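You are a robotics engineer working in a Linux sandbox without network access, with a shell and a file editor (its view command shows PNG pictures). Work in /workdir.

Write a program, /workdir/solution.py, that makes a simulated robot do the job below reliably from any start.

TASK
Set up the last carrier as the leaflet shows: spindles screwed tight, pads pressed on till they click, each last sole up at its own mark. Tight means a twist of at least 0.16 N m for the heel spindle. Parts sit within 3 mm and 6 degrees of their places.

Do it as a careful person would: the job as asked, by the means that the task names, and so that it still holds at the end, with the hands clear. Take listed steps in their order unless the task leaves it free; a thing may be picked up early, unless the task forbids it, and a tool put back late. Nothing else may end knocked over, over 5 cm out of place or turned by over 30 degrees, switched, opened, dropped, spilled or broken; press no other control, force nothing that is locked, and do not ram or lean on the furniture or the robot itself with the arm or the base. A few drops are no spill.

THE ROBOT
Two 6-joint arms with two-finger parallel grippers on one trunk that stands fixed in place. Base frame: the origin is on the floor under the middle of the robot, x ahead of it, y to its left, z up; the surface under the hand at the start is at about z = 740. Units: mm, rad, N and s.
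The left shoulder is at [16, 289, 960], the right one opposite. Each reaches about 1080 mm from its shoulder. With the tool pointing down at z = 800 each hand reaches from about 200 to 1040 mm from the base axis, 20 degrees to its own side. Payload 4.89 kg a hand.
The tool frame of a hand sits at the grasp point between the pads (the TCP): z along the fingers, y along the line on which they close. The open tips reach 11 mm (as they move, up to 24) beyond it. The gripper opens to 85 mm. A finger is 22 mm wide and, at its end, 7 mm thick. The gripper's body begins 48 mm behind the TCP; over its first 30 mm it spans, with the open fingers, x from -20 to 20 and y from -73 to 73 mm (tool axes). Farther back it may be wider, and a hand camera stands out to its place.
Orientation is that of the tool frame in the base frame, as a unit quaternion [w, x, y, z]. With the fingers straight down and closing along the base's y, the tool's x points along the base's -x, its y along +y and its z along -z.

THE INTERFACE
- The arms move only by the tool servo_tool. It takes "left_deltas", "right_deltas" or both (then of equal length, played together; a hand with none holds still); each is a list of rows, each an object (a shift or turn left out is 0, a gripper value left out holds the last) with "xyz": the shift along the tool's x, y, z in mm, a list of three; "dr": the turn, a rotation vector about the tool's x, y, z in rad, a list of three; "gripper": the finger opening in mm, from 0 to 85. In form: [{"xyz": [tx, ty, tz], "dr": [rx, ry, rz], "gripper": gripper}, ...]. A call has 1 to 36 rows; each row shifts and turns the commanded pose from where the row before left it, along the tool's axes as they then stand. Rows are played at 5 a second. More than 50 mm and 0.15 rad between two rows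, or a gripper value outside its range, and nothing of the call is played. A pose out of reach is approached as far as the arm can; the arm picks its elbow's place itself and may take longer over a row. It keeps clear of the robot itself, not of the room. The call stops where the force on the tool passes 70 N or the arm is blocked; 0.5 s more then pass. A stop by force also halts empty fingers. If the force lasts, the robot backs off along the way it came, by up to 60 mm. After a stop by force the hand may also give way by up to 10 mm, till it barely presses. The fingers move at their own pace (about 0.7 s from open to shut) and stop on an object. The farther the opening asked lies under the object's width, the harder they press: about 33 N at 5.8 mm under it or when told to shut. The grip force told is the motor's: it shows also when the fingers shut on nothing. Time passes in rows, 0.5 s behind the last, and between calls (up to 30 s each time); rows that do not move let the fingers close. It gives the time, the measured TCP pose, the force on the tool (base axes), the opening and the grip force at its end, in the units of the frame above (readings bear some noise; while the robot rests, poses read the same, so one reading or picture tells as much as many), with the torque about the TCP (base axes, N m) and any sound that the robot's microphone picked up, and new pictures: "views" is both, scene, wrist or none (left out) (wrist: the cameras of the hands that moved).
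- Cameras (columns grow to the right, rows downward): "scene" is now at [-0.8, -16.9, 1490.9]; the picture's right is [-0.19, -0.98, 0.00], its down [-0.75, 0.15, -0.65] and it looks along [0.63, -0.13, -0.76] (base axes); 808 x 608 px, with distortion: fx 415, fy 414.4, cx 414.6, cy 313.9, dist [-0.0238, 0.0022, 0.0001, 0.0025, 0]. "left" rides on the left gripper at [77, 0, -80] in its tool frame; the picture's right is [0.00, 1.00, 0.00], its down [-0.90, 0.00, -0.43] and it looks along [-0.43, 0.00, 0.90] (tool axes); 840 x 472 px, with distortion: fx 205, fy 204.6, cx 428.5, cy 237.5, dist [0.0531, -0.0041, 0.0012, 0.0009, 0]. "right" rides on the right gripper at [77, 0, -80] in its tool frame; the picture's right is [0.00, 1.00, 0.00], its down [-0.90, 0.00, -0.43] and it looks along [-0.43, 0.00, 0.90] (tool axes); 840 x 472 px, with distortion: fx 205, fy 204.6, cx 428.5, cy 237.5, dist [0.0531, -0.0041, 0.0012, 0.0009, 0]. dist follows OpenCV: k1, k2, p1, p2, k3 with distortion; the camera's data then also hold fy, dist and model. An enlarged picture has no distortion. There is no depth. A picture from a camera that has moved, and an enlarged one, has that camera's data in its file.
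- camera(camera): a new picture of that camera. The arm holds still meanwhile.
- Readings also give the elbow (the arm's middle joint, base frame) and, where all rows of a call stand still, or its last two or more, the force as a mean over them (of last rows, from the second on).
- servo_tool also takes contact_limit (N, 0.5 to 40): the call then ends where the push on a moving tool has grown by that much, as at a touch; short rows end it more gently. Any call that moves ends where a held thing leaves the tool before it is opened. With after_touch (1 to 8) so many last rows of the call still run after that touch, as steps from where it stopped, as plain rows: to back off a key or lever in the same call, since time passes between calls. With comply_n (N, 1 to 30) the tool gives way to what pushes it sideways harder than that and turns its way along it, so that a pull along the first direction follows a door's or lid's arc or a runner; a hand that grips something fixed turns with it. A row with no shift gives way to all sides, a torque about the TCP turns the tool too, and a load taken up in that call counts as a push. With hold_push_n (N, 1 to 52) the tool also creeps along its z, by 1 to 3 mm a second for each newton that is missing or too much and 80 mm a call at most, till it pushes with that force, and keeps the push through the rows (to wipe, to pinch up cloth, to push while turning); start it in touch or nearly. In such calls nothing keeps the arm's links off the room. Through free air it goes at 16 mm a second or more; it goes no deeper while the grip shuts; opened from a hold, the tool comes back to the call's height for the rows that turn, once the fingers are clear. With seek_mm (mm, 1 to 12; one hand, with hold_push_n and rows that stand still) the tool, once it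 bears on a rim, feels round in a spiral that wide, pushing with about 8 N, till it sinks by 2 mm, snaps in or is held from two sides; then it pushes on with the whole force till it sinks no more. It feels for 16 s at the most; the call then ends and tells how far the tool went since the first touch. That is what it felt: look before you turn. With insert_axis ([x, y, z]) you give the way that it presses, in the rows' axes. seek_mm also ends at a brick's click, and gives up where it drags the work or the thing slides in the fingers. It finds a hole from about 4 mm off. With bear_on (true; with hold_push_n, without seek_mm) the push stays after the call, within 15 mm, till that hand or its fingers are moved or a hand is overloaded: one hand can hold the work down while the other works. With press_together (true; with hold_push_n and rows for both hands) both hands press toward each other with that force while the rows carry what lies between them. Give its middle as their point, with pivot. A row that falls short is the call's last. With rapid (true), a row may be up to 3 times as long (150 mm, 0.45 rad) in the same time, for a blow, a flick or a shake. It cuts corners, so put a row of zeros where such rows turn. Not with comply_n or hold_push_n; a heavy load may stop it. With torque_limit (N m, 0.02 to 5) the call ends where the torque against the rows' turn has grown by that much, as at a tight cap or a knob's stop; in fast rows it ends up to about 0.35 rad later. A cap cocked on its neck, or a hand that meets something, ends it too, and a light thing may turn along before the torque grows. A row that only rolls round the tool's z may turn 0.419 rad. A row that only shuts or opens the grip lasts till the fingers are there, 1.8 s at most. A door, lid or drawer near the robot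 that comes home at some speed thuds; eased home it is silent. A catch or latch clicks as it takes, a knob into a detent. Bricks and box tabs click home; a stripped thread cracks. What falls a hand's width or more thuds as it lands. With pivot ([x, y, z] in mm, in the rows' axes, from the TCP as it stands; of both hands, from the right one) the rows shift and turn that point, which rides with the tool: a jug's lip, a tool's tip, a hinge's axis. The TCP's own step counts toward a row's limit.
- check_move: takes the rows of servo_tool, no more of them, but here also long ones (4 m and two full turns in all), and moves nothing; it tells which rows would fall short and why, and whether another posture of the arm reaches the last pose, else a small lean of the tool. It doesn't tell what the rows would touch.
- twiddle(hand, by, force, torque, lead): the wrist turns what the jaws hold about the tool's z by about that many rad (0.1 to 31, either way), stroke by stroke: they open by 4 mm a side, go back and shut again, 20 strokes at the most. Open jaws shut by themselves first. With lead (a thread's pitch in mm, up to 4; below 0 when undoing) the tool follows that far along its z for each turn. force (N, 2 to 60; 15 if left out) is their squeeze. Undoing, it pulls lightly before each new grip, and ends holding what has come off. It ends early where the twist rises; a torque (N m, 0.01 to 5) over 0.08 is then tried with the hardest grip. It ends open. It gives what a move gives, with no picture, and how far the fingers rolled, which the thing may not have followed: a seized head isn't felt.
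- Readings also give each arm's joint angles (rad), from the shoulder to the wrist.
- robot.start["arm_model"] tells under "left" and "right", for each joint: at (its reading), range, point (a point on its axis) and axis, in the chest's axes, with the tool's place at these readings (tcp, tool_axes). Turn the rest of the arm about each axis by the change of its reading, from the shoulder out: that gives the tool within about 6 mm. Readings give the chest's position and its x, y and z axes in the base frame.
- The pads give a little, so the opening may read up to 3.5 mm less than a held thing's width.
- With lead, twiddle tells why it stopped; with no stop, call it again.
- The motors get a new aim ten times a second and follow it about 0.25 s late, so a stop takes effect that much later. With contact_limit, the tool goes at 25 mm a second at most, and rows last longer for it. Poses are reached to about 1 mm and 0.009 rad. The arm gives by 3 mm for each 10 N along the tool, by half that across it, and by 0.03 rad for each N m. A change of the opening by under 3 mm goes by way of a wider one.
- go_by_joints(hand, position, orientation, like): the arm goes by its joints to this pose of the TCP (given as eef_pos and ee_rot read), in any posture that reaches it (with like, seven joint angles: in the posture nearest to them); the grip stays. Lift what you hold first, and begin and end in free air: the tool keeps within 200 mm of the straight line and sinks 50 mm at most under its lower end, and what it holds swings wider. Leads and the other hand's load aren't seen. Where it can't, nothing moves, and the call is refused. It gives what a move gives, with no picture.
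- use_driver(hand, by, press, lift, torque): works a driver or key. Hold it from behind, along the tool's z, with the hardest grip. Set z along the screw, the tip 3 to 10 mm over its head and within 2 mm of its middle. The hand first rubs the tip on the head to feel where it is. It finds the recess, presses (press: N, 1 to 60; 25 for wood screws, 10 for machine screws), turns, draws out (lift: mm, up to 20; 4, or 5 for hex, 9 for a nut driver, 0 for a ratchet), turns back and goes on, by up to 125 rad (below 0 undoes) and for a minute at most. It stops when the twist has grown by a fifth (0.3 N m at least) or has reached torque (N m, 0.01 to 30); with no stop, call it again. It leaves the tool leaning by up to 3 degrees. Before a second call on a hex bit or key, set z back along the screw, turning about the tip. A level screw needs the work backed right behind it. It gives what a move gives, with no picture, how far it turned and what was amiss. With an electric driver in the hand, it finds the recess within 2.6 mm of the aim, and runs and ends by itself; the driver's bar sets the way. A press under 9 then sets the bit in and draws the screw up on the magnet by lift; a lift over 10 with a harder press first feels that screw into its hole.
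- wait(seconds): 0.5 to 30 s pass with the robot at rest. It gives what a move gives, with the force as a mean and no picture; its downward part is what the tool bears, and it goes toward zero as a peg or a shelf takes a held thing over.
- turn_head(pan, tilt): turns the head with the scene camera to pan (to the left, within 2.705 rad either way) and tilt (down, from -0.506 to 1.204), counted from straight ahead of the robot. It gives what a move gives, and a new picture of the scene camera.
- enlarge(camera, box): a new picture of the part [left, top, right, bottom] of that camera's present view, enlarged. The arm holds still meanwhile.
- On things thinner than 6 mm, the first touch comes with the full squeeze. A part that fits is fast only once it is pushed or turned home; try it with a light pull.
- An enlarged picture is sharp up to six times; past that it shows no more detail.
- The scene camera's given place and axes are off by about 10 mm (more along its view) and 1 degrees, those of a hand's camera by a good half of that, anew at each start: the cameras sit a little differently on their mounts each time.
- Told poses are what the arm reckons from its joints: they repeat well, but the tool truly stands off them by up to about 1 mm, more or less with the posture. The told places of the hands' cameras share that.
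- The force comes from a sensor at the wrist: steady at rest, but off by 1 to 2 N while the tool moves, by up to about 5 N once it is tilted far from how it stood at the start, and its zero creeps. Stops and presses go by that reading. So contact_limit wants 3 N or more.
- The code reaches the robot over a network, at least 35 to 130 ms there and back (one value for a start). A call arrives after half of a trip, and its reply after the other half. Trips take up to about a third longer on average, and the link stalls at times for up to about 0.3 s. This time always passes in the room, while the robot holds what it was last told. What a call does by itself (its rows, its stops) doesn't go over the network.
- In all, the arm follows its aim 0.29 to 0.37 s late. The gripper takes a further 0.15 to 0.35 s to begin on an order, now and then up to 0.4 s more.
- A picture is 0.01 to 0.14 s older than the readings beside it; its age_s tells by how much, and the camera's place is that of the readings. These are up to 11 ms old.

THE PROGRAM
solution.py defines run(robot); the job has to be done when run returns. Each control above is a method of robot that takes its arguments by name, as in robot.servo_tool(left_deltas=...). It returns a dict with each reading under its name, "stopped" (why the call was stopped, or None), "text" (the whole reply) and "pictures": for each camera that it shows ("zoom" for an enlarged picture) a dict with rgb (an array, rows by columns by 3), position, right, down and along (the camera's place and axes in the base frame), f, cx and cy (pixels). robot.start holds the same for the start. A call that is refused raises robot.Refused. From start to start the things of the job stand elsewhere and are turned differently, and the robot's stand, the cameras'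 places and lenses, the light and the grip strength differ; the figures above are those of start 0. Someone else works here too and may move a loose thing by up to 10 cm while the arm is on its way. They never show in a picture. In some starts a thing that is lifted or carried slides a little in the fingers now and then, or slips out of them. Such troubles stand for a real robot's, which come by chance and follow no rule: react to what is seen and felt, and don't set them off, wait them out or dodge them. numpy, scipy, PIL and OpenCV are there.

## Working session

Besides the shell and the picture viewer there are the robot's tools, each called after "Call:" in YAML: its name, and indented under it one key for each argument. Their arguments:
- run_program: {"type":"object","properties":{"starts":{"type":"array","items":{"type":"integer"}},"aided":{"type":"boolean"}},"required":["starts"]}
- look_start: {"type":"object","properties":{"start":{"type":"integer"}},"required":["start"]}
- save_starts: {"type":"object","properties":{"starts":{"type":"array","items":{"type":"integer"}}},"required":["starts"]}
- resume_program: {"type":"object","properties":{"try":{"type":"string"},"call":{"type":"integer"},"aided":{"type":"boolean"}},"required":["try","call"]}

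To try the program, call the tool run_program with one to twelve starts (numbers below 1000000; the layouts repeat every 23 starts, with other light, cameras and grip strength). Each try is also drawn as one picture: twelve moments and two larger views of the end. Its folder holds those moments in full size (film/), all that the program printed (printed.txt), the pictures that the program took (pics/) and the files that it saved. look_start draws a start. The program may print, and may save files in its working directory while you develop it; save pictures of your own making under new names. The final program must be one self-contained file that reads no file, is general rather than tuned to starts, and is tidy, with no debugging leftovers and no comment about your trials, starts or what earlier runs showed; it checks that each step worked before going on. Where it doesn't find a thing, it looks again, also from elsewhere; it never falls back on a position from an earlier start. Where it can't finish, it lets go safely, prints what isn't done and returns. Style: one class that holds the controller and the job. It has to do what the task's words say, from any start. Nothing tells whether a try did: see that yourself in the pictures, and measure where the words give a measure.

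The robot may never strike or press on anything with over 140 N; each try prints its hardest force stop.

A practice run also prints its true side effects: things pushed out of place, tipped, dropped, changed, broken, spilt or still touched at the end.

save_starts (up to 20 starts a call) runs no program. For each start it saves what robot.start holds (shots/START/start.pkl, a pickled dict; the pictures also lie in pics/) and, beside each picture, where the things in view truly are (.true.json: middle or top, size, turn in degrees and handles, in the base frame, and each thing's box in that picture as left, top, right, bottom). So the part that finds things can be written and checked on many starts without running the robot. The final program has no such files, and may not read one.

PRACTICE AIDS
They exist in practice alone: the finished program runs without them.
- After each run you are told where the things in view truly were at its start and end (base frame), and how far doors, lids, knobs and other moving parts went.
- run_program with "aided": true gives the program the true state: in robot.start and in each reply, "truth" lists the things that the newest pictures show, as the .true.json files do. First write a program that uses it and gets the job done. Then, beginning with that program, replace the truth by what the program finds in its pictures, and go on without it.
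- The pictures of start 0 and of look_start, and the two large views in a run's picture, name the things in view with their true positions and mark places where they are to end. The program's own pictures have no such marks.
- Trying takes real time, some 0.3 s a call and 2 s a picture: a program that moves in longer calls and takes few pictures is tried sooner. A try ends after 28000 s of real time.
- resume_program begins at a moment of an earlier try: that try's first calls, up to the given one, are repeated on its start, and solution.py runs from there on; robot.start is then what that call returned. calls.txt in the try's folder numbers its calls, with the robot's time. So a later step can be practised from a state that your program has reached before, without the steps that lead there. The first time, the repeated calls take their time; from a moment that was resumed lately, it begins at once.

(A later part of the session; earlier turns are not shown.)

```bash
cd /workdir && cat src/p6_lasts.py src/p9_end.py; echo ------; cat dev/wrap.py; echo -----; cat dev/u.py dev/ed.py; cat lg
```

```text
    # ---------------------------------------------------------------- lasts

    def backed_off(self, last, grip):
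        """The grip, drawn back till the gripper's body is clear of the last."""
        body, skin = hand_boxes(85)[8:], last.rings.reshape(-1, 3)
        while self.clearance([grip], body, skin) < 3:
            grip = grip @ pose(p=-1.5 * UP)
        return grip

    def side_grips(self, last, leans):
        """Grips (lean, tool in the last's frame) across sole and instep of a lying last; lean is toward the heel."""
        up = np.sign(last.pose[2, 1])
        for lean, flip in itertools.product(leans, (0, np.pi)):
            R = (rot(up * lean * UP) @ np.array([EX, up * UP, -up * EY]).T
                 @ rot(0.2 * up * max(lean, 0) * EX) @ rot((flip - 0.3 * up) * UP))
            grip = self.backed_off(last, pose(R, [16, 0, -20]))
            if abs(grip[1, 3]) < 7:
                yield lean, grip

    def sole_grips(self, last):
        """Grips (cost, tool in the last's frame) across the waist, from the side of the sole."""
        for x, lean, flip in itertools.product((-28, -36, -44, -52), (0, 0.15, 0.3, 0.45), (0, np.pi)):
            grip = self.backed_off(last, pose(rot(lean * EY) @ rot(flip * UP), [x, 0, -24]))
            yield (BALANCE - x) / 20, grip

    def lifting(self, hand, T, points):
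        """The cost of taking or leaving a lying last with the tool at T."""
        cost = self.strain(hand, T, shifted(T, 55 * UP))
        if cost == np.inf or self.headroom(T, hand_boxes(60)) < 2:
            return np.inf
        return cost + self.crowding(hand, [shifted(T, rise * UP) for rise in (0, 20, 40, 60)], 85, points)

    def hands_apart(self, side, sole):
        """The room between the two grippers while one takes the last from the other."""
        points = filled(np.concatenate([hand_boxes(52), hand_boxes(70)[:8]]), 7)
        way = [inv(side) @ sole @ pose(p=-back * UP) for back in (0, 15, 30, 60)]
        return self.clearance(way, hand_boxes(SOLE_OPENING), points)

    def meeting(self, giver, side, sole, points):
        """The best (cost, pose of the last) at which it can pass from one grip to the other."""
        options, back = [], pose(p=-90 * UP)
        for x, yaw, roll in itertools.product((-330, 0, 330), AROUND[::2], (0, -0.35, 0.35, -0.7, 0.7)):
            last = pose(rot(yaw * UP) @ rot((np.pi + roll) * EX), [x, -40, 215])
            A, B = last @ side, last @ sole
            if A[2, 2] < 0.05 and self.reachable(giver, A) and self.arm_room(giver, [A, A @ back], points) > 10:
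                cost = (abs(roll) + 0.5 * (x == 0) + self.strain(giver, A, A @ back, other=B)
                        + self.strain(OTHER[giver], B, B @ back, other=A))
                options.append((cost, last))
        return cheapest(options)[:2]

    def plan_pass(self, last, seat):
        """The best way for one hand to lift the last and the other to set it on its seat, if there is one."""
        points, options = self.obstacles(last), []
        for giver in HANDS:
            sides = [(abs(lean) + self.lifting(giver, last.pose @ side, points), side)
                     for lean, side in self.side_grips(last, (0, -0.2, -0.4, 0.2))]
            sides = [option for option in sides if option[0] < np.inf]
            soles = [(cost + self.setting(OTHER[giver], last, inv(sole), seat)[0], sole)
                     for cost, sole in (self.sole_grips(last) if sides else ())]
            options += [(a + b, giver, side, sole) for a, side in sides for b, sole in soles if b < np.inf]
        for _, giver, side, sole in sorted(options, key=lambda option: option[0]):
            if self.hands_apart(side, sole) > 5:
                cost, place = self.meeting(giver, side, sole, points)
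                if cost < 1.5:
                    return Record(giver=giver, side=side, sole=sole, place=place)
        return None

    def room_on_mat(self, last, T, points):
        """How far a last that lies at T is from the mat's edges and all else."""
        skin = apply(T, last.rings[::2, ::2].reshape(-1, 3))
        plate = outside(apply(inv(self.plate), skin), -PLATE_HALF, PLATE_HALF).min()
        return min(plate, 25 - outside(skin, *MAT_EDGES).max(), points.query(skin, distance_upper_bound=30)[0].min())

    def plan_relay(self, last, seat):
        """A way to lay the last down where it can be passed on from, if there is one."""
        points, start = self.obstacles(last), last.pose
        grips = [(abs(lean) + self.lifting(hand, start @ side, points), hand, side)
                 for lean, side in self.side_grips(last, (0, 0.2, 0.35, 0.5, 0.6, -0.3, -0.5)) for hand in HANDS]
        grips = sorted((grip for grip in grips if grip[0] < np.inf), key=lambda grip: grip[0])[:3]
        tree, options = KDTree(points), []
        for x, y, yaw in itertools.product((-380, -330, -290, 290, 330, 380), (-40, 10), AROUND if grips else ()):
            T = lying((x, y), yaw, -np.sign(start[2, 1]))
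            room = self.room_on_mat(last, T, tree)
            if room > 15:
                options += [(cost + self.lifting(hand, T @ side, points) - room / 50, hand, side, T)
                            for cost, hand, side in grips]
        for cost, hand, side, T in sorted(options, key=lambda option: option[0]):
            if cost < np.inf and self.plan_pass(Record(**{**vars(last), 'pose': T}), seat):
                return Record(giver=hand, side=side, place=T)
        return None

    def lay_down(self, hand, place):
        """Lays what the hand holds on the mat and lets go of it."""
        part = self.load[hand]
        T = place @ inv(part.in_hand)
        self.hover(hand, T, 50)
        self.move(hand, shifted(T, 50 * UP), shifted(T, 22 * UP), step=15)
        self.feel(hand, shifted(T, -12 * UP), 5, step=3)
        self.let_go(hand)
        part.pose = place
        self.rise(hand, 60)

    def heel_grips(self, last):
        """Grips (cost, tool pose) that reach flat over the heel of a lying last, round its waist and instep."""
        up, skin = np.sign(last.pose[2, 1]), apply(last.pose, last.rings.reshape(-1, 3))
        for x, yaw, lean in itertools.product((-6, -14, -22), (0.6, 0.75), (0.9, 1.)):
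            T = downward(apply(last.pose, [x, 0, -7]), heading(last.pose[:3, 0]) + up * yaw, lean)
            T = T @ pose(rot((np.pi + 0.45 * up) * UP), -8 * UP)
            while self.clearance([T], hand_boxes(85), skin) < 1:
                T = shifted(T, UP)
            yield abs(x + 12) / 20 + abs(yaw - 0.75) + abs(lean - 1), T

    def plan_drag(self, last):
        """The best (cost, hand, grip, pull) for drawing a last toward the arm that is nearest to it."""
        hand = min(HANDS, key=lambda hand: np.linalg.norm(self.root(hand) - last.pose[:3, 3]))
        toward, points = unit((self.root(hand) - last.pose[:3, 3]) * [1, 1, 0]), self.obstacles(last)
        tree, options = KDTree(points), []
        pulls = [length * level(angle) for angle in AROUND for length in (30, 60, 90, 120)]
        pulls = [pull for pull in pulls if pull @ toward > 15
                 and min(self.room_on_mat(last, shifted(last.pose, s * pull), tree) for s in (0.5, 1)) > 10]
        for (cost, T), pull in itertools.product(self.heel_grips(last), pulls):
            cost += self.strain(hand, T, shifted(T, 55 * UP), shifted(T, pull)) - pull @ toward / 50
            if cost < min((option[0] for option in options), default=np.inf):
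                way = [shifted(T, share * pull + rise * UP) for share in (0, 0.5, 1) for rise in (-5, 30)]
                options.append((cost + self.crowding(hand, way, 85, points), hand, T, pull))
        return min(options, key=lambda option: option[0], default=(np.inf,) * 4)

    def drag(self, last):
        """Draws a last that is out of reach over the mat by its heel."""
        cost, hand, T, pull = self.plan_drag(last)
        if cost == np.inf:
            raise RuntimeError('the last is out of reach')
        T = self.approach(hand, last, T)
        if T is None:
            return
        self.feel(hand, shifted(T, -6 * UP), 5, step=3)
        self.move(hand, shifted(self.tcp(hand), 3 * UP))
        self.fingers(hand, 63)
        self.servo(hand, self.rows((self.tcp(hand), shifted(self.tcp(hand), pull)), 6, 1) + [STILL])
        self.fingers(hand, 85)
        self.rise(hand, 50)
        last.pose = shifted(last.pose, pull)
        self.search(last)

    def measure_last(self, hand):
        """Measures with both hands' cameras how this hand holds the last."""
        last = self.load[hand]
        views = [self.look(camera, apply(self.tcp(hand) @ last.in_hand, last.middle), 560)
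                 for camera in (hand, OTHER[hand])]
        quality, last.in_hand = self.sight_load(hand, views, [8, 4, 8, 0.08, 0.15, 0.08], reach=14.)
        if quality < 0.5:
            raise RuntimeError('the last is not seen in the hand')

    def pass_last(self, plan):
        """Passes the last from the hand that lifted it to the other, which takes it from the sole."""
        giver, taker, last = plan.giver, OTHER[plan.giver], self.load[plan.giver]
        self.travel(giver, plan.place @ inv(last.in_hand))
        self.travel(taker, plan.place @ plan.sole @ pose(p=-80 * UP), grip=SOLE_OPENING)
        self.measure_last(giver)
        grip = self.tcp(giver) @ last.in_hand @ plan.sole
        self.move(taker, grip @ pose(p=-70 * UP), grip @ pose(p=-40 * UP), step=15)
        if self.feel(taker, grip, 6) or not self.gripping(last, self.fingers(taker, last.width - 12)):
            raise RuntimeError('the other hand did not get hold of the last')
        last.in_hand = inv(self.tcp(taker)) @ self.tcp(giver) @ last.in_hand
        self.load = {giver: None, taker: last}
        self.fingers(giver, 70)
        self.move(giver, self.tcp(giver) @ pose(p=-90 * UP), step=15)
        self.fingers(giver, 85)
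        self.measure_last(taker)
        self.park(giver)

    def bring_last(self, last, spindle, seat):
        """Gets the last sole up into the hand that can set it on the spindle, and gives that hand."""
        for _ in range(9):
            plan = self.plan_pass(last, spindle.pose @ seat)
            if plan:
                self.inspect(OTHER[plan.giver], spindle, spindle.pose @ seat @ plan.sole)
                if self.pick(plan.giver, last, last.pose @ plan.side):
                    self.pass_last(plan)
                    return OTHER[plan.giver]
                continue
            plan = self.plan_relay(last, spindle.pose @ seat)
            if plan is None:
                self.drag(last)
            elif self.pick(plan.giver, last, last.pose @ plan.side):
                self.lay_down(plan.giver, plan.place)
        raise RuntimeError('the last cannot be brought within reach')

    def inspect(self, hand, part, T):
        """Fits a part on the plate in a view from over the tool pose T."""
        self.hover(hand, T, 50, 85)
        before = part.pose
        if self.fit(part, [self.view_of(hand, part)], [3, 3, 0.01, 1e-3, 1e-3, 1e-3]) < 0.5:
            part.pose = before
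            raise RuntimeError(f'the {part.kind} is not seen in its place')

    def set_last(self, last):
        spindle = self.standing('spindle', last.column, SPINDLE_ROW)
        R = self.plate[:3, :3] @ np.array([EY, EX, -UP]).T
        seat = inv(pose(spindle.pose[:3, :3])) @ pose(R, LAST_SEAT * UP - R @ last.thimble)
        hand = self.bring_last(last, spindle, seat)
        T = self.line_up(hand, spindle, seat)
        self.insert(hand, T, 4, 9)
        self.press(hand, T, 15)
        self.let_go(hand, SOLE_OPENING)
        heel = apply(spindle.pose @ seat, HEEL)
        self.press_on(hand, heel, (12, 20, 30), lambda height: height < 1.5)
        self.confirm(hand, last, spindle.pose @ seat)

def run(robot):
    LastCarrierJob(robot).work()
------


import pickle, time, traceback
np.set_printoptions(precision=2, suppress=True, linewidth=170)
class Dev(LastCarrierJob):
    count = 0
    def log(self, *a):
        with open('log.txt', 'a') as f: print(f"{self.state['clock']:7.1f}", *a, file=f)
    def call(self, control, **kw):
        r = super().call(control, **kw); Dev.count += 1
        if r.get('truth'): self.truth = r['truth']
        if control == 'servo_tool':
            h = 'left' if 'left_deltas' in kw else 'right'; T = self.tcp(h)
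            extra = [l[:200] for l in r['text'].split('\n') if not l.startswith(('left_', 'right_', 'chest', 'head', 'clock', 'truth')) and 'joints allow' not in l]
            import sys; who = [f.name for f in traceback.extract_stack()[:-1] if f.name not in ('servo', 'call')][-3:]
            self.log(Dev.count, '/'.join(who), h[0], len(kw[h + '_deltas']), {k: v for k, v in kw.items() if 'deltas' not in k} or '', T[:3, 3], 'F', (np.array(r.get(h + '_mean force', r[h + '_contact_force'])) @ self.frame[h][:3, :3]).round(1), 'M', (np.array(r[h + '_moment']) @ self.frame[h][:3, :3]), 'w', r[h + '_opening'], r[h + '_gripper_force'], *extra)
        return r
    def look(self, camera, point=None, span=None):
        v = super().look(camera, point, span); who = '/'.join([f.name for f in traceback.extract_stack()[:-1]][-2:])
        d = {k: x for k, x in vars(v).items() if k != 'rgb'}; d['raw'] = cv2.imencode('.jpg', v.raw, [1, 97])[1]; d.update(who=who, point=point, gains=self.gains[camera], truth=getattr(self, 'truth', None), frame=self.frame[camera])
        pickle.dump(d, open(f'view_{Dev.count:04d}.pkl', 'wb')); self.log(Dev.count, 'look', camera, who); v.n = Dev.count
        return v
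    def fit(self, part, views, slack, reach=6., axes=None):
        T0 = part.pose; q = super().fit(part, views, slack, reach, axes); who = [f.name for f in traceback.extract_stack()[:-1]]
        if 'discover' not in who and who[-1] != 'sight_load':
            self.log('  fit', who[-1], part.kind, f'{q:.2f}', part.pose[:3, 3], 'moved', apply(part.pose, part.middle) - apply(T0, part.middle), rotvec(part.pose @ inv(T0)))
            self.fits.append((getattr(views[0], 'n', 0), who[-1], part.kind, part.colour, getattr(part, 'foot', None), part.pose, q)); pickle.dump(self.fits, open('fits.pkl', 'wb'))
        return q
    fits = []
    def sight_load(self, hand, views, *a, **k):
        q, T = super().sight_load(hand, views, *a, **k); part = self.load[hand]; start = part.in_hand
        self.log('  sight', traceback.extract_stack()[-2].name, part.kind, f'{q:.2f}', 'in tool', T[:3, 3], 'moved', apply(T, part.middle) - apply(start, part.middle), rotvec(T @ inv(start)))
        self.fits.append((getattr(views[0], 'n', 0), 'sight', part.kind, part.colour, getattr(part, 'foot', None), self.tcp(hand) @ T, q)); pickle.dump(self.fits, open('fits.pkl', 'wb'))
        return q, T
    def save(self, name):
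        d = {k: v for k, v in vars(self).items() if k not in ('robot', 'state')}
        pickle.dump((Dev.count, d), open(f'state_{name}.pkl', 'wb')); self.log('SAVED', name, 'at call', Dev.count); print(name, Dev.count, round(self.state['clock']), end='; ')
    def restore(self, path):
        Dev.count, d = pickle.load(open(path, 'rb')); vars(self).update(d)
        for p in self.parts:
            n = new_part(p.kind, p.pose, p.colour, getattr(p, 'foot', None)); vars(p).update({k: v for k, v in vars(n).items() if k not in ('placed', 'lost')})
-----
import sys, glob, pickle; sys.path[:0]=['/workdir']
from job import *
from mont import mont
np.set_printoptions(precision=2, suppress=True, linewidth=170)
def bgr(a): return np.ascontiguousarray(np.clip(a,0,255).astype(np.uint8)[...,::-1])
def fake(n=2):
    class R: start=pickle.load(open(f'/workdir/shots/{n}/start.pkl','rb'))
    return LastCarrierJob(R)
def views(run,who=''):
    out=[]
    for f in sorted(glob.glob(f'/workdir/runs/{run}/view_*.pkl')):
        v=Record(**pickle.load(open(f,'rb')))
        if who not in v.who: continue
        v.raw=cv2.imdecode(v.raw,1); v.rgb=cv2.GaussianBlur(v.raw.astype(np.float32),(0,0),0.7)*v.gains; v.n=int(f[-8:-4]); v.run=run; out.append(screens(v))
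    return out
def state(run,name):
    j=fake(int(run.split('start')[1])%23 if int(run.split('start')[1])%23<12 else 2); vars(j).update(pickle.load(open(f'/workdir/runs/{run}/state_{name}.pkl','rb'))[1])
    return j
def dots(im,uv,c=(0,0,255),r=1):
    for u in np.reshape(uv,(-1,2)):
        if np.abs(u).max()<5000: cv2.circle(im,(int(round(u[0]*8)),int(round(u[1]*8))),r*8,c,1,cv2.LINE_AA,3)
    return im
def truthT(v,name):
    return [(t,apply(inv(v.frame),t['centre'])) for t in v.truth if name in t['name']]
def screens(v):
    v.screens=[(inv(v.pose)@inv(v.frame)@T,hand_boxes(o)) for T,o in v.hands.values()]; return v
def draw(im,j,part,v,c=(0,255,0),s=1):
    e=j.contour(part,part.pose,v); ok=j.in_sight(v,e.at)
    for p in project(v,e.at[ok])*s+(s-1)/2: cv2.circle(im,(int(round(p[0])),int(round(p[1]))),0,c,-1)
    return im
def crop(j,part,v,size=240,half=None):
    uv=project(v,apply(part.pose,part.rings.reshape(-1,3))); c=(uv.min(0)+uv.max(0))/2; h=half or np.ptp(uv,axis=0).max()*0.65+5; s=size/2/h
    M=np.array([[s,0,size/2-s*c[0]],[0,s,size/2-s*c[1]]]); im=cv2.warpAffine(bgr(v.rgb*(150/max(np.percentile(v.rgb,80),40))),M,(size,size),flags=cv2.INTER_CUBIC)
    e=j.contour(part,part.pose,v); ok=j.in_sight(v,e.at)
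    for p in project(v,e.at[ok])@M[:,:2].T+M[:,2]: cv2.circle(im,(int(round(p[0])),int(round(p[1]))),0,(0,255,0),-1)
    return im
def label(im,t): cv2.putText(im,t,(3,12),0,0.42,(255,255,255),1); return im
STANDS={0:(760,-146,-134),1:(797,-33,-135),2:(690,-68,-135),3:(832,-68,-135),5:(797,-104,-135),7:(486,490,-90),9:(726,-104,-135)}
def put(j,h,T):
    B=j.frame[h]@T; x,y,z,w=Rotation.from_matrix(B[:3,:3]).as_quat(); j.state[h+'_eef_pos']=B[:3,3]; j.state[h+'_ee_rot']=[w,x,y,z]
def bench(n,pads=((-206,-204),(-121,-204),(199,-157),(130,-177))):
    j=fake(); x,y,a=STANDS[n] if n in STANDS else n; j.frame={k:pose(rot(np.radians(a)*UP),[x,y,761]) for k in j.frame}; j.plate=np.eye(4); j.parts=[]
    for h in HANDS: put(j,h,j.parking_pose(h))
    for x in (260,320,380,440): j.parts+=[new_part('spindle',pose(p=[-x,-182,8])),new_part('post',pose(p=[x,-182,8]))]
    j.parts+=[new_part('pad',pose(p=[*p,-12])) for p in pads]+[new_part('tag',pose(p=[0,-182.5,2]))]
    for c,f,x in (('blue','L',-410),('yellow','L',-280),('blue','R',280),('yellow','R',410)): j.parts.append(new_part('last',lying((x,4.5),np.radians(98 if f=='R' else 82),1 if f=='R' else -1),c,f))
    for p,x in zip(j.parts[-4:],(52,-156,156,-52)): p.column=x
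    j.fixtures=[block(110,18,-12,8)+[s*350,-182,0] for s in (1,-1)]+[block(28,12,-12,2)+[0,-182,0]]
    return j
def desc(T): return f'tilt {np.arccos(-T[2,2].clip(-1,1)):.2f} yaw {np.degrees(heading(-T[:3,0])):.0f}'
def sub(path,*pairs):
    path='/workdir/src/'+path if '/' not in path else path
    s=open(path).read()
    for a,b in pairs:
        assert s.count(a)==1,(path,a,s.count(a)); s=s.replace(a,b)
    open(path,'w').write(s)
def between(path,a,b,new):
    path='/workdir/src/'+path if '/' not in path else path
    s=open(path).read(); i=s.index(a); k=s.index(b,i) if b else len(s); open(path,'w').write(s[:i]+new+s[k:])
#!/usr/bin/env python3
import sys,re
run,a,b=sys.argv[1],int(sys.argv[2]),int(sys.argv[3]); pat=sys.argv[4] if len(sys.argv)>4 else ''; mom=len(sys.argv)>5
n=0
for l in open(f'/workdir/runs/{run}/log.txt'):
    m=re.match(r'\s*[\d.]+ (\d+) ',l)
    if m: n=int(m.group(1))
    if not a<=n<=b or not re.match(r'\s*[\d.]+ ',l): continue
    if pat.startswith('!'):
        if re.search(pat[1:],l): continue
    elif pat and not re.search(pat,l): continue
    l=re.sub(r'^\s*[\d.]+ ','',l.rstrip()); l=re.sub(r'\w+/(\w+/\w+) ',r'\1 ',l)
    l=re.sub(r'stopped in row (\d+) \(\w+ hand\): the force on the tool changed by as much as was asked.*?(?=heard|the \w+ tool went|$)',r'TOUCH\1 ',l)
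    l=re.sub(r", 'insert_axis': \[.*?\]",'',l); l=l.replace("'contact_limit': ",'')
    if not mom: l=re.sub(r' M \[.*?\]','',l)
    l=re.sub(r'(-?\d+\.\d\d+)(?=[^\]]*\] F)',lambda m:f'{float(m.group(1)):.1f}',l)
    l=re.sub(r'-0\.(?=[ \]])','0',l); l=re.sub(r'(\d)\.(?=[ \]])',r'\1',l); l=re.sub(r' +',' ',l).replace('[ ','[').replace(' ]',']')
    print(l[:260])
```

View /workdir/start0/pics/000_scene.png

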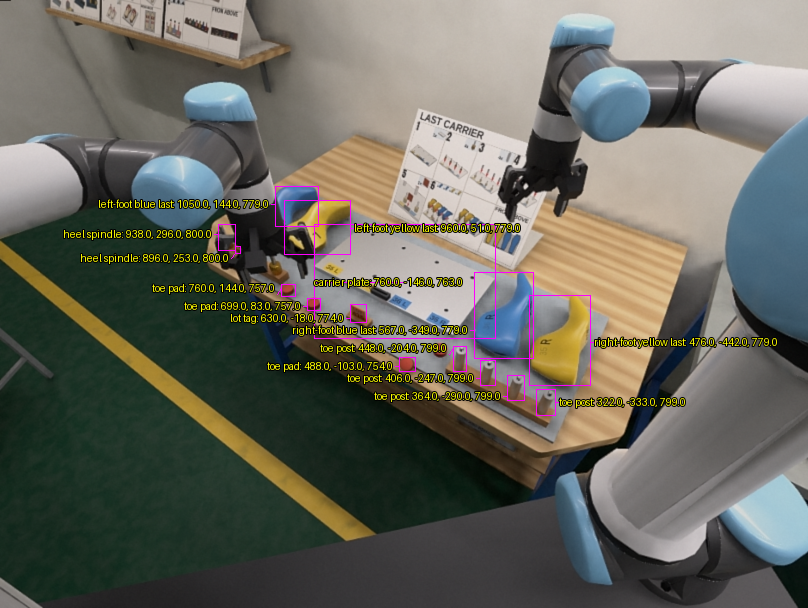

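```bash
cd /workdir && cat dev/d3.py dev/d4.py dev/t4.py dev/t11.py && ls runs && ls runs/018*/ | head -40
```

```text
class Exp(Dev):
    off = np.zeros(3)
    def insert(self, hand, T, force, enough):
        self.log('OFFSET', self.off); return super().insert(hand, shifted(T, self.off), force, enough)
def run(robot):
    j = Exp(robot); t = time.time()
    j.find_plate(); views = j.calibrate('left') + j.calibrate('right'); j.survey(views)
    for p in j.parts: j.log(p.kind, p.colour, getattr(p, 'foot', ''), p.pose[:3, 3], p.pose[:3, 2])
    j.save('survey'); x = j.frame['left'][0, 3]
    L = {p.colour[0] + p.foot: p for p in j.parts if p.kind == 'last'}
    def off(v, f):
        def g(*a): j.off = np.array(v, float); f(*a)
        return g
    def to_plate(last):
        pts = j.obstacles(last)
        c, h, side = cheapest((abs(l) + j.lifting(h, last.pose @ s, pts), h, s) for l, s in j.side_grips(last, (0, .2, .35, .5, .6, .7)) for h in HANDS)
        if not j.pick(h, last, last.pose @ side): raise RuntimeError('no pick')
        j.lay_down(h, shifted(lying((-100, 15), heading(last.pose[:3, 0]), -np.sign(last.pose[2, 1])), 12 * UP) if last is L['yL'] else lying((-290, 0), heading(last.pose[:3, 0]), -np.sign(last.pose[2, 1])))
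    def only_pass(last):
        R = np.array([EY, EX, -UP]).T; pl = j.plan_pass(last, pose(R, [last.column, SPINDLE_ROW, LAST_SEAT] - R @ last.thimble))
        if not j.pick(pl.giver, last, last.pose @ pl.side): raise RuntimeError('no pick')
        j.save('picked'); j.pass_last(pl)
    if abs(x - 760) < 15:
        steps = [('p', off(o, j.set_post), c) for o, c in zip(((0, 0, 0), (2.5, 0, 0), (0, -3, 0), (0, 0, 0)), COLUMNS)] + [('d', off(o, j.set_pad), c) for o, c in zip(((0, 0, 0), (2.5, 0, 0), (0, -3, 0), (0, 0, 0)), COLUMNS)] + [('t', off((0, 2, 0), lambda _: j.set_tag()), 0)]
    elif x > 815:
        steps = [('yL', to_plate, L['yL']), ('drag', j.drag, L['bL']), ('bL', to_plate, L['bL']), ('pass', only_pass, L['bR'])]
    else:
        steps = [(n, f, c) for n, f in (('s', j.set_spindle), ('p', j.set_post), ('d', j.set_pad)) for c in (156, -156)] + [('bR', j.set_last, L['bR']), ('yL', j.set_last, L['yL'])]
    for name, step, arg in steps:
        name += str(int(arg)) if np.isscalar(arg) else ''
        try: step(arg); j.save(name)
        except Exception as e:
            print(name, 'FAILED', repr(e)[:300]); j.log('FAILED', traceback.format_exc())
            if name[0] not in 'pdt' or name == 'pass': break
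            for h in HANDS:
                if j.load[h]: j.let_go(h)
                j.rise(h, 40)
    print('wall', time.time() - t)
def run(robot):
    j = Dev.__new__(Dev); j.robot = robot; j.state = dict(robot.start); t = time.time(); clock = robot.start['clock']
    j.restore('/workdir/runs/014_start3/state_yL.pkl' if clock < 400 else '/workdir/runs/014_start2/state_p-156.pkl')
    L = {p.colour[0] + p.foot: p for p in j.parts if p.kind == 'last'}
    def only_pass(last):
        R = np.array([EY, EX, -UP]).T; pl = j.plan_pass(last, pose(R, [last.column, SPINDLE_ROW, LAST_SEAT] - R @ last.thimble))
        if not j.pick(pl.giver, last, last.pose @ pl.side): raise RuntimeError('no pick')
        j.save('picked'); j.pass_last(pl)
    if clock < 400:
        steps = [('drag', j.drag, L['bL']), ('pass', only_pass, L['bR'])]
    else:
        Dev.count = 255; j.rise('left', 40)
        pad = min((p for p in j.parts if p.kind == 'pad'), key=lambda p: np.linalg.norm(p.pose[:2, 3] - [-146, -159])); pad.pose = pose(p=[156, POST_ROW, 63]); pad.placed = True
        steps = [('bR', j.set_last, L['bR']), ('d', j.set_pad, -156), ('t', lambda _: j.set_tag(), 0), ('yL', j.set_last, L['yL'])]
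    for name, step, arg in steps:
        try: step(arg); j.save(name)
        except Exception as e:
            print(name, 'FAILED', repr(e)[:300]); j.log('FAILED', traceback.format_exc())
        if any(j.load.values()): break
    print('wall', time.time() - t)
from u import *
import time
def stocked(n):
    j=bench(n)
    for kind,row,z in (('spindle',SPINDLE_ROW,0),('post',POST_ROW,0),('pad',POST_ROW,63),('tag',-100,16)):
        for p,x in zip([p for p in j.parts if p.kind==kind],COLUMNS if kind!='tag' else (0,)): p.pose=pose(p=[x,row,z]); p.placed=True
    return j
def seat_of(last):
    R=np.array([EY,EX,-UP]).T; return pose(R,[last.column,SPINDLE_ROW,LAST_SEAT]-R@last.thimble)
if __name__=='__main__':
  for n in map(int,sys.argv[1:]):
    j=stocked(n); L={(p.colour[0]+p.foot):p for p in j.parts if p.kind=='last'}
    for k in ('bR','yR','yL','bL'):
        last=L[k]; seat=seat_of(last)
        for it in range(4):
            t=time.time(); pl=j.plan_pass(last,seat)
            if pl:
                print(n,k,'pass',pl.giver,desc(last.pose@pl.side),'side',pl.side[:3,3],'sole',pl.sole[:3,3],desc(seat@pl.sole),'meet',pl.place[:3,3],f'{np.degrees(heading(pl.place[:3,0])):.0f}',desc(pl.place@pl.side),desc(pl.place@pl.sole),f'apart {j.hands_apart(pl.side,pl.sole):.1f} {time.time()-t:.1f}s'); last.pose=seat; break
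            pl=j.plan_relay(last,seat)
            if pl:
                print(n,k,'relay',pl.giver,desc(last.pose@pl.side),pl.side[:3,3],'to',pl.place[:2,3],f'{np.degrees(heading(pl.place[:3,0])):.0f}',desc(pl.place@pl.side),f'{time.time()-t:.1f}s'); last.pose=pl.place; continue
            print(n,k,'drag needed',f'{time.time()-t:.1f}s'); last.pose=shifted(last.pose,[70,-50,0])
from t4 import *
# dry run of the travels round a hand-over
def dry(j):
    def move(hand,*poses,**k):
        L=sum(np.linalg.norm(b[:3,3]-a[:3,3]) for a,b in zip((j.tcp(hand),)+poses,poses)); gap=j.arms_apart(hand,list(poses))
        print(f'[{hand[0]} {L:.0f} top {max(T[2,3] for T in poses):.0f} gap {gap:.0f}]',end=' '); put(j,hand,poses[-1])
        if k.get('grip') is not None: j.state[hand+'_opening']=k['grip']
    j.move=move
for n in map(int,sys.argv[1:]):
    j=stocked(n); dry(j); L={(p.colour[0]+p.foot):p for p in j.parts if p.kind=='last'}
    for k in ('bR','yR','yL','bL'):
        last=L[k]; seat=seat_of(last); t=time.time(); print(f'\n{n} {k}',end=' ')
        for it in range(4):
            pl=j.plan_pass(last,seat)
            if pl:
                g,tk=pl.giver,OTHER[pl.giver]; print('pass',g,pl.place[:2,3],f'{np.degrees(heading(pl.place[:3,0])):.0f}',desc(pl.place@pl.side),end=' ')
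                j.hover(g,last.pose@pl.side,50); j.load[g]=last; last.in_hand=inv(pl.side); j.state[g+'_opening']=58
                j.travel(g,pl.place@pl.side); j.travel(tk,pl.place@pl.sole@pose(p=-80*UP),76); put(j,tk,pl.place@pl.sole); j.load={g:None,tk:last}; last.in_hand=inv(pl.sole)
                put(j,g,j.tcp(g)@pose(p=-90*UP)); j.state[g+'_opening']=85; j.park(g); j.travel(tk,shifted(seat@pl.sole,82*UP)); j.load[tk]=None; last.pose=seat; break
            pl=j.plan_relay(last,seat)
            if pl:
                print('relay',pl.giver,desc(last.pose@pl.side),pl.place[:2,3],end=' '); g=pl.giver; j.hover(g,last.pose@pl.side,50); j.load[g]=last; last.in_hand=inv(pl.side); j.hover(g,pl.place@pl.side,50); j.load[g]=None; last.pose=pl.place; continue
            c,h,T,pull=j.plan_drag(last); print('drag',f'{c:.2f}',pull,end=' '); j.hover(h,T,75); last.pose=shifted(last.pose,pull)
        print(f'{time.time()-t:.0f}s',end='')
002_start1
003_start1
004_start2
005_start2
006_start2
007_start2
008_start2
009_start2
009_start3
009_start6
009_start8
010_start2
010_start3
010_start6
010_start8
011_start0
011_start3
011_start7
011_start9
012_start0
012_start33
012_start7
012_start9
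013_start0
013_start3
013_start7
014_start0
014_start2
014_start3
014_start7
015_start3
016_start3
017_start2
018_start2
calls.txt
film
film.png
fits.pkl
log.txt
pics
printed.txt
solution.py
state_bR.pkl
state_d.pkl
state_t.pkl
view_0259.pkl
view_0262.pkl
view_0270.pkl
view_0271.pkl
view_0278.pkl
view_0279.pkl
view_0282.pkl
view_0298.pkl
view_0300.pkl
view_0307.pkl
view_0314.pkl
view_0316.pkl
view_0323.pkl
view_0325.pkl
view_0332.pkl
view_0336.pkl
view_0340.pkl
view_0348.pkl
view_0349.pkl
view_0356.pkl
view_0357.pkl
```

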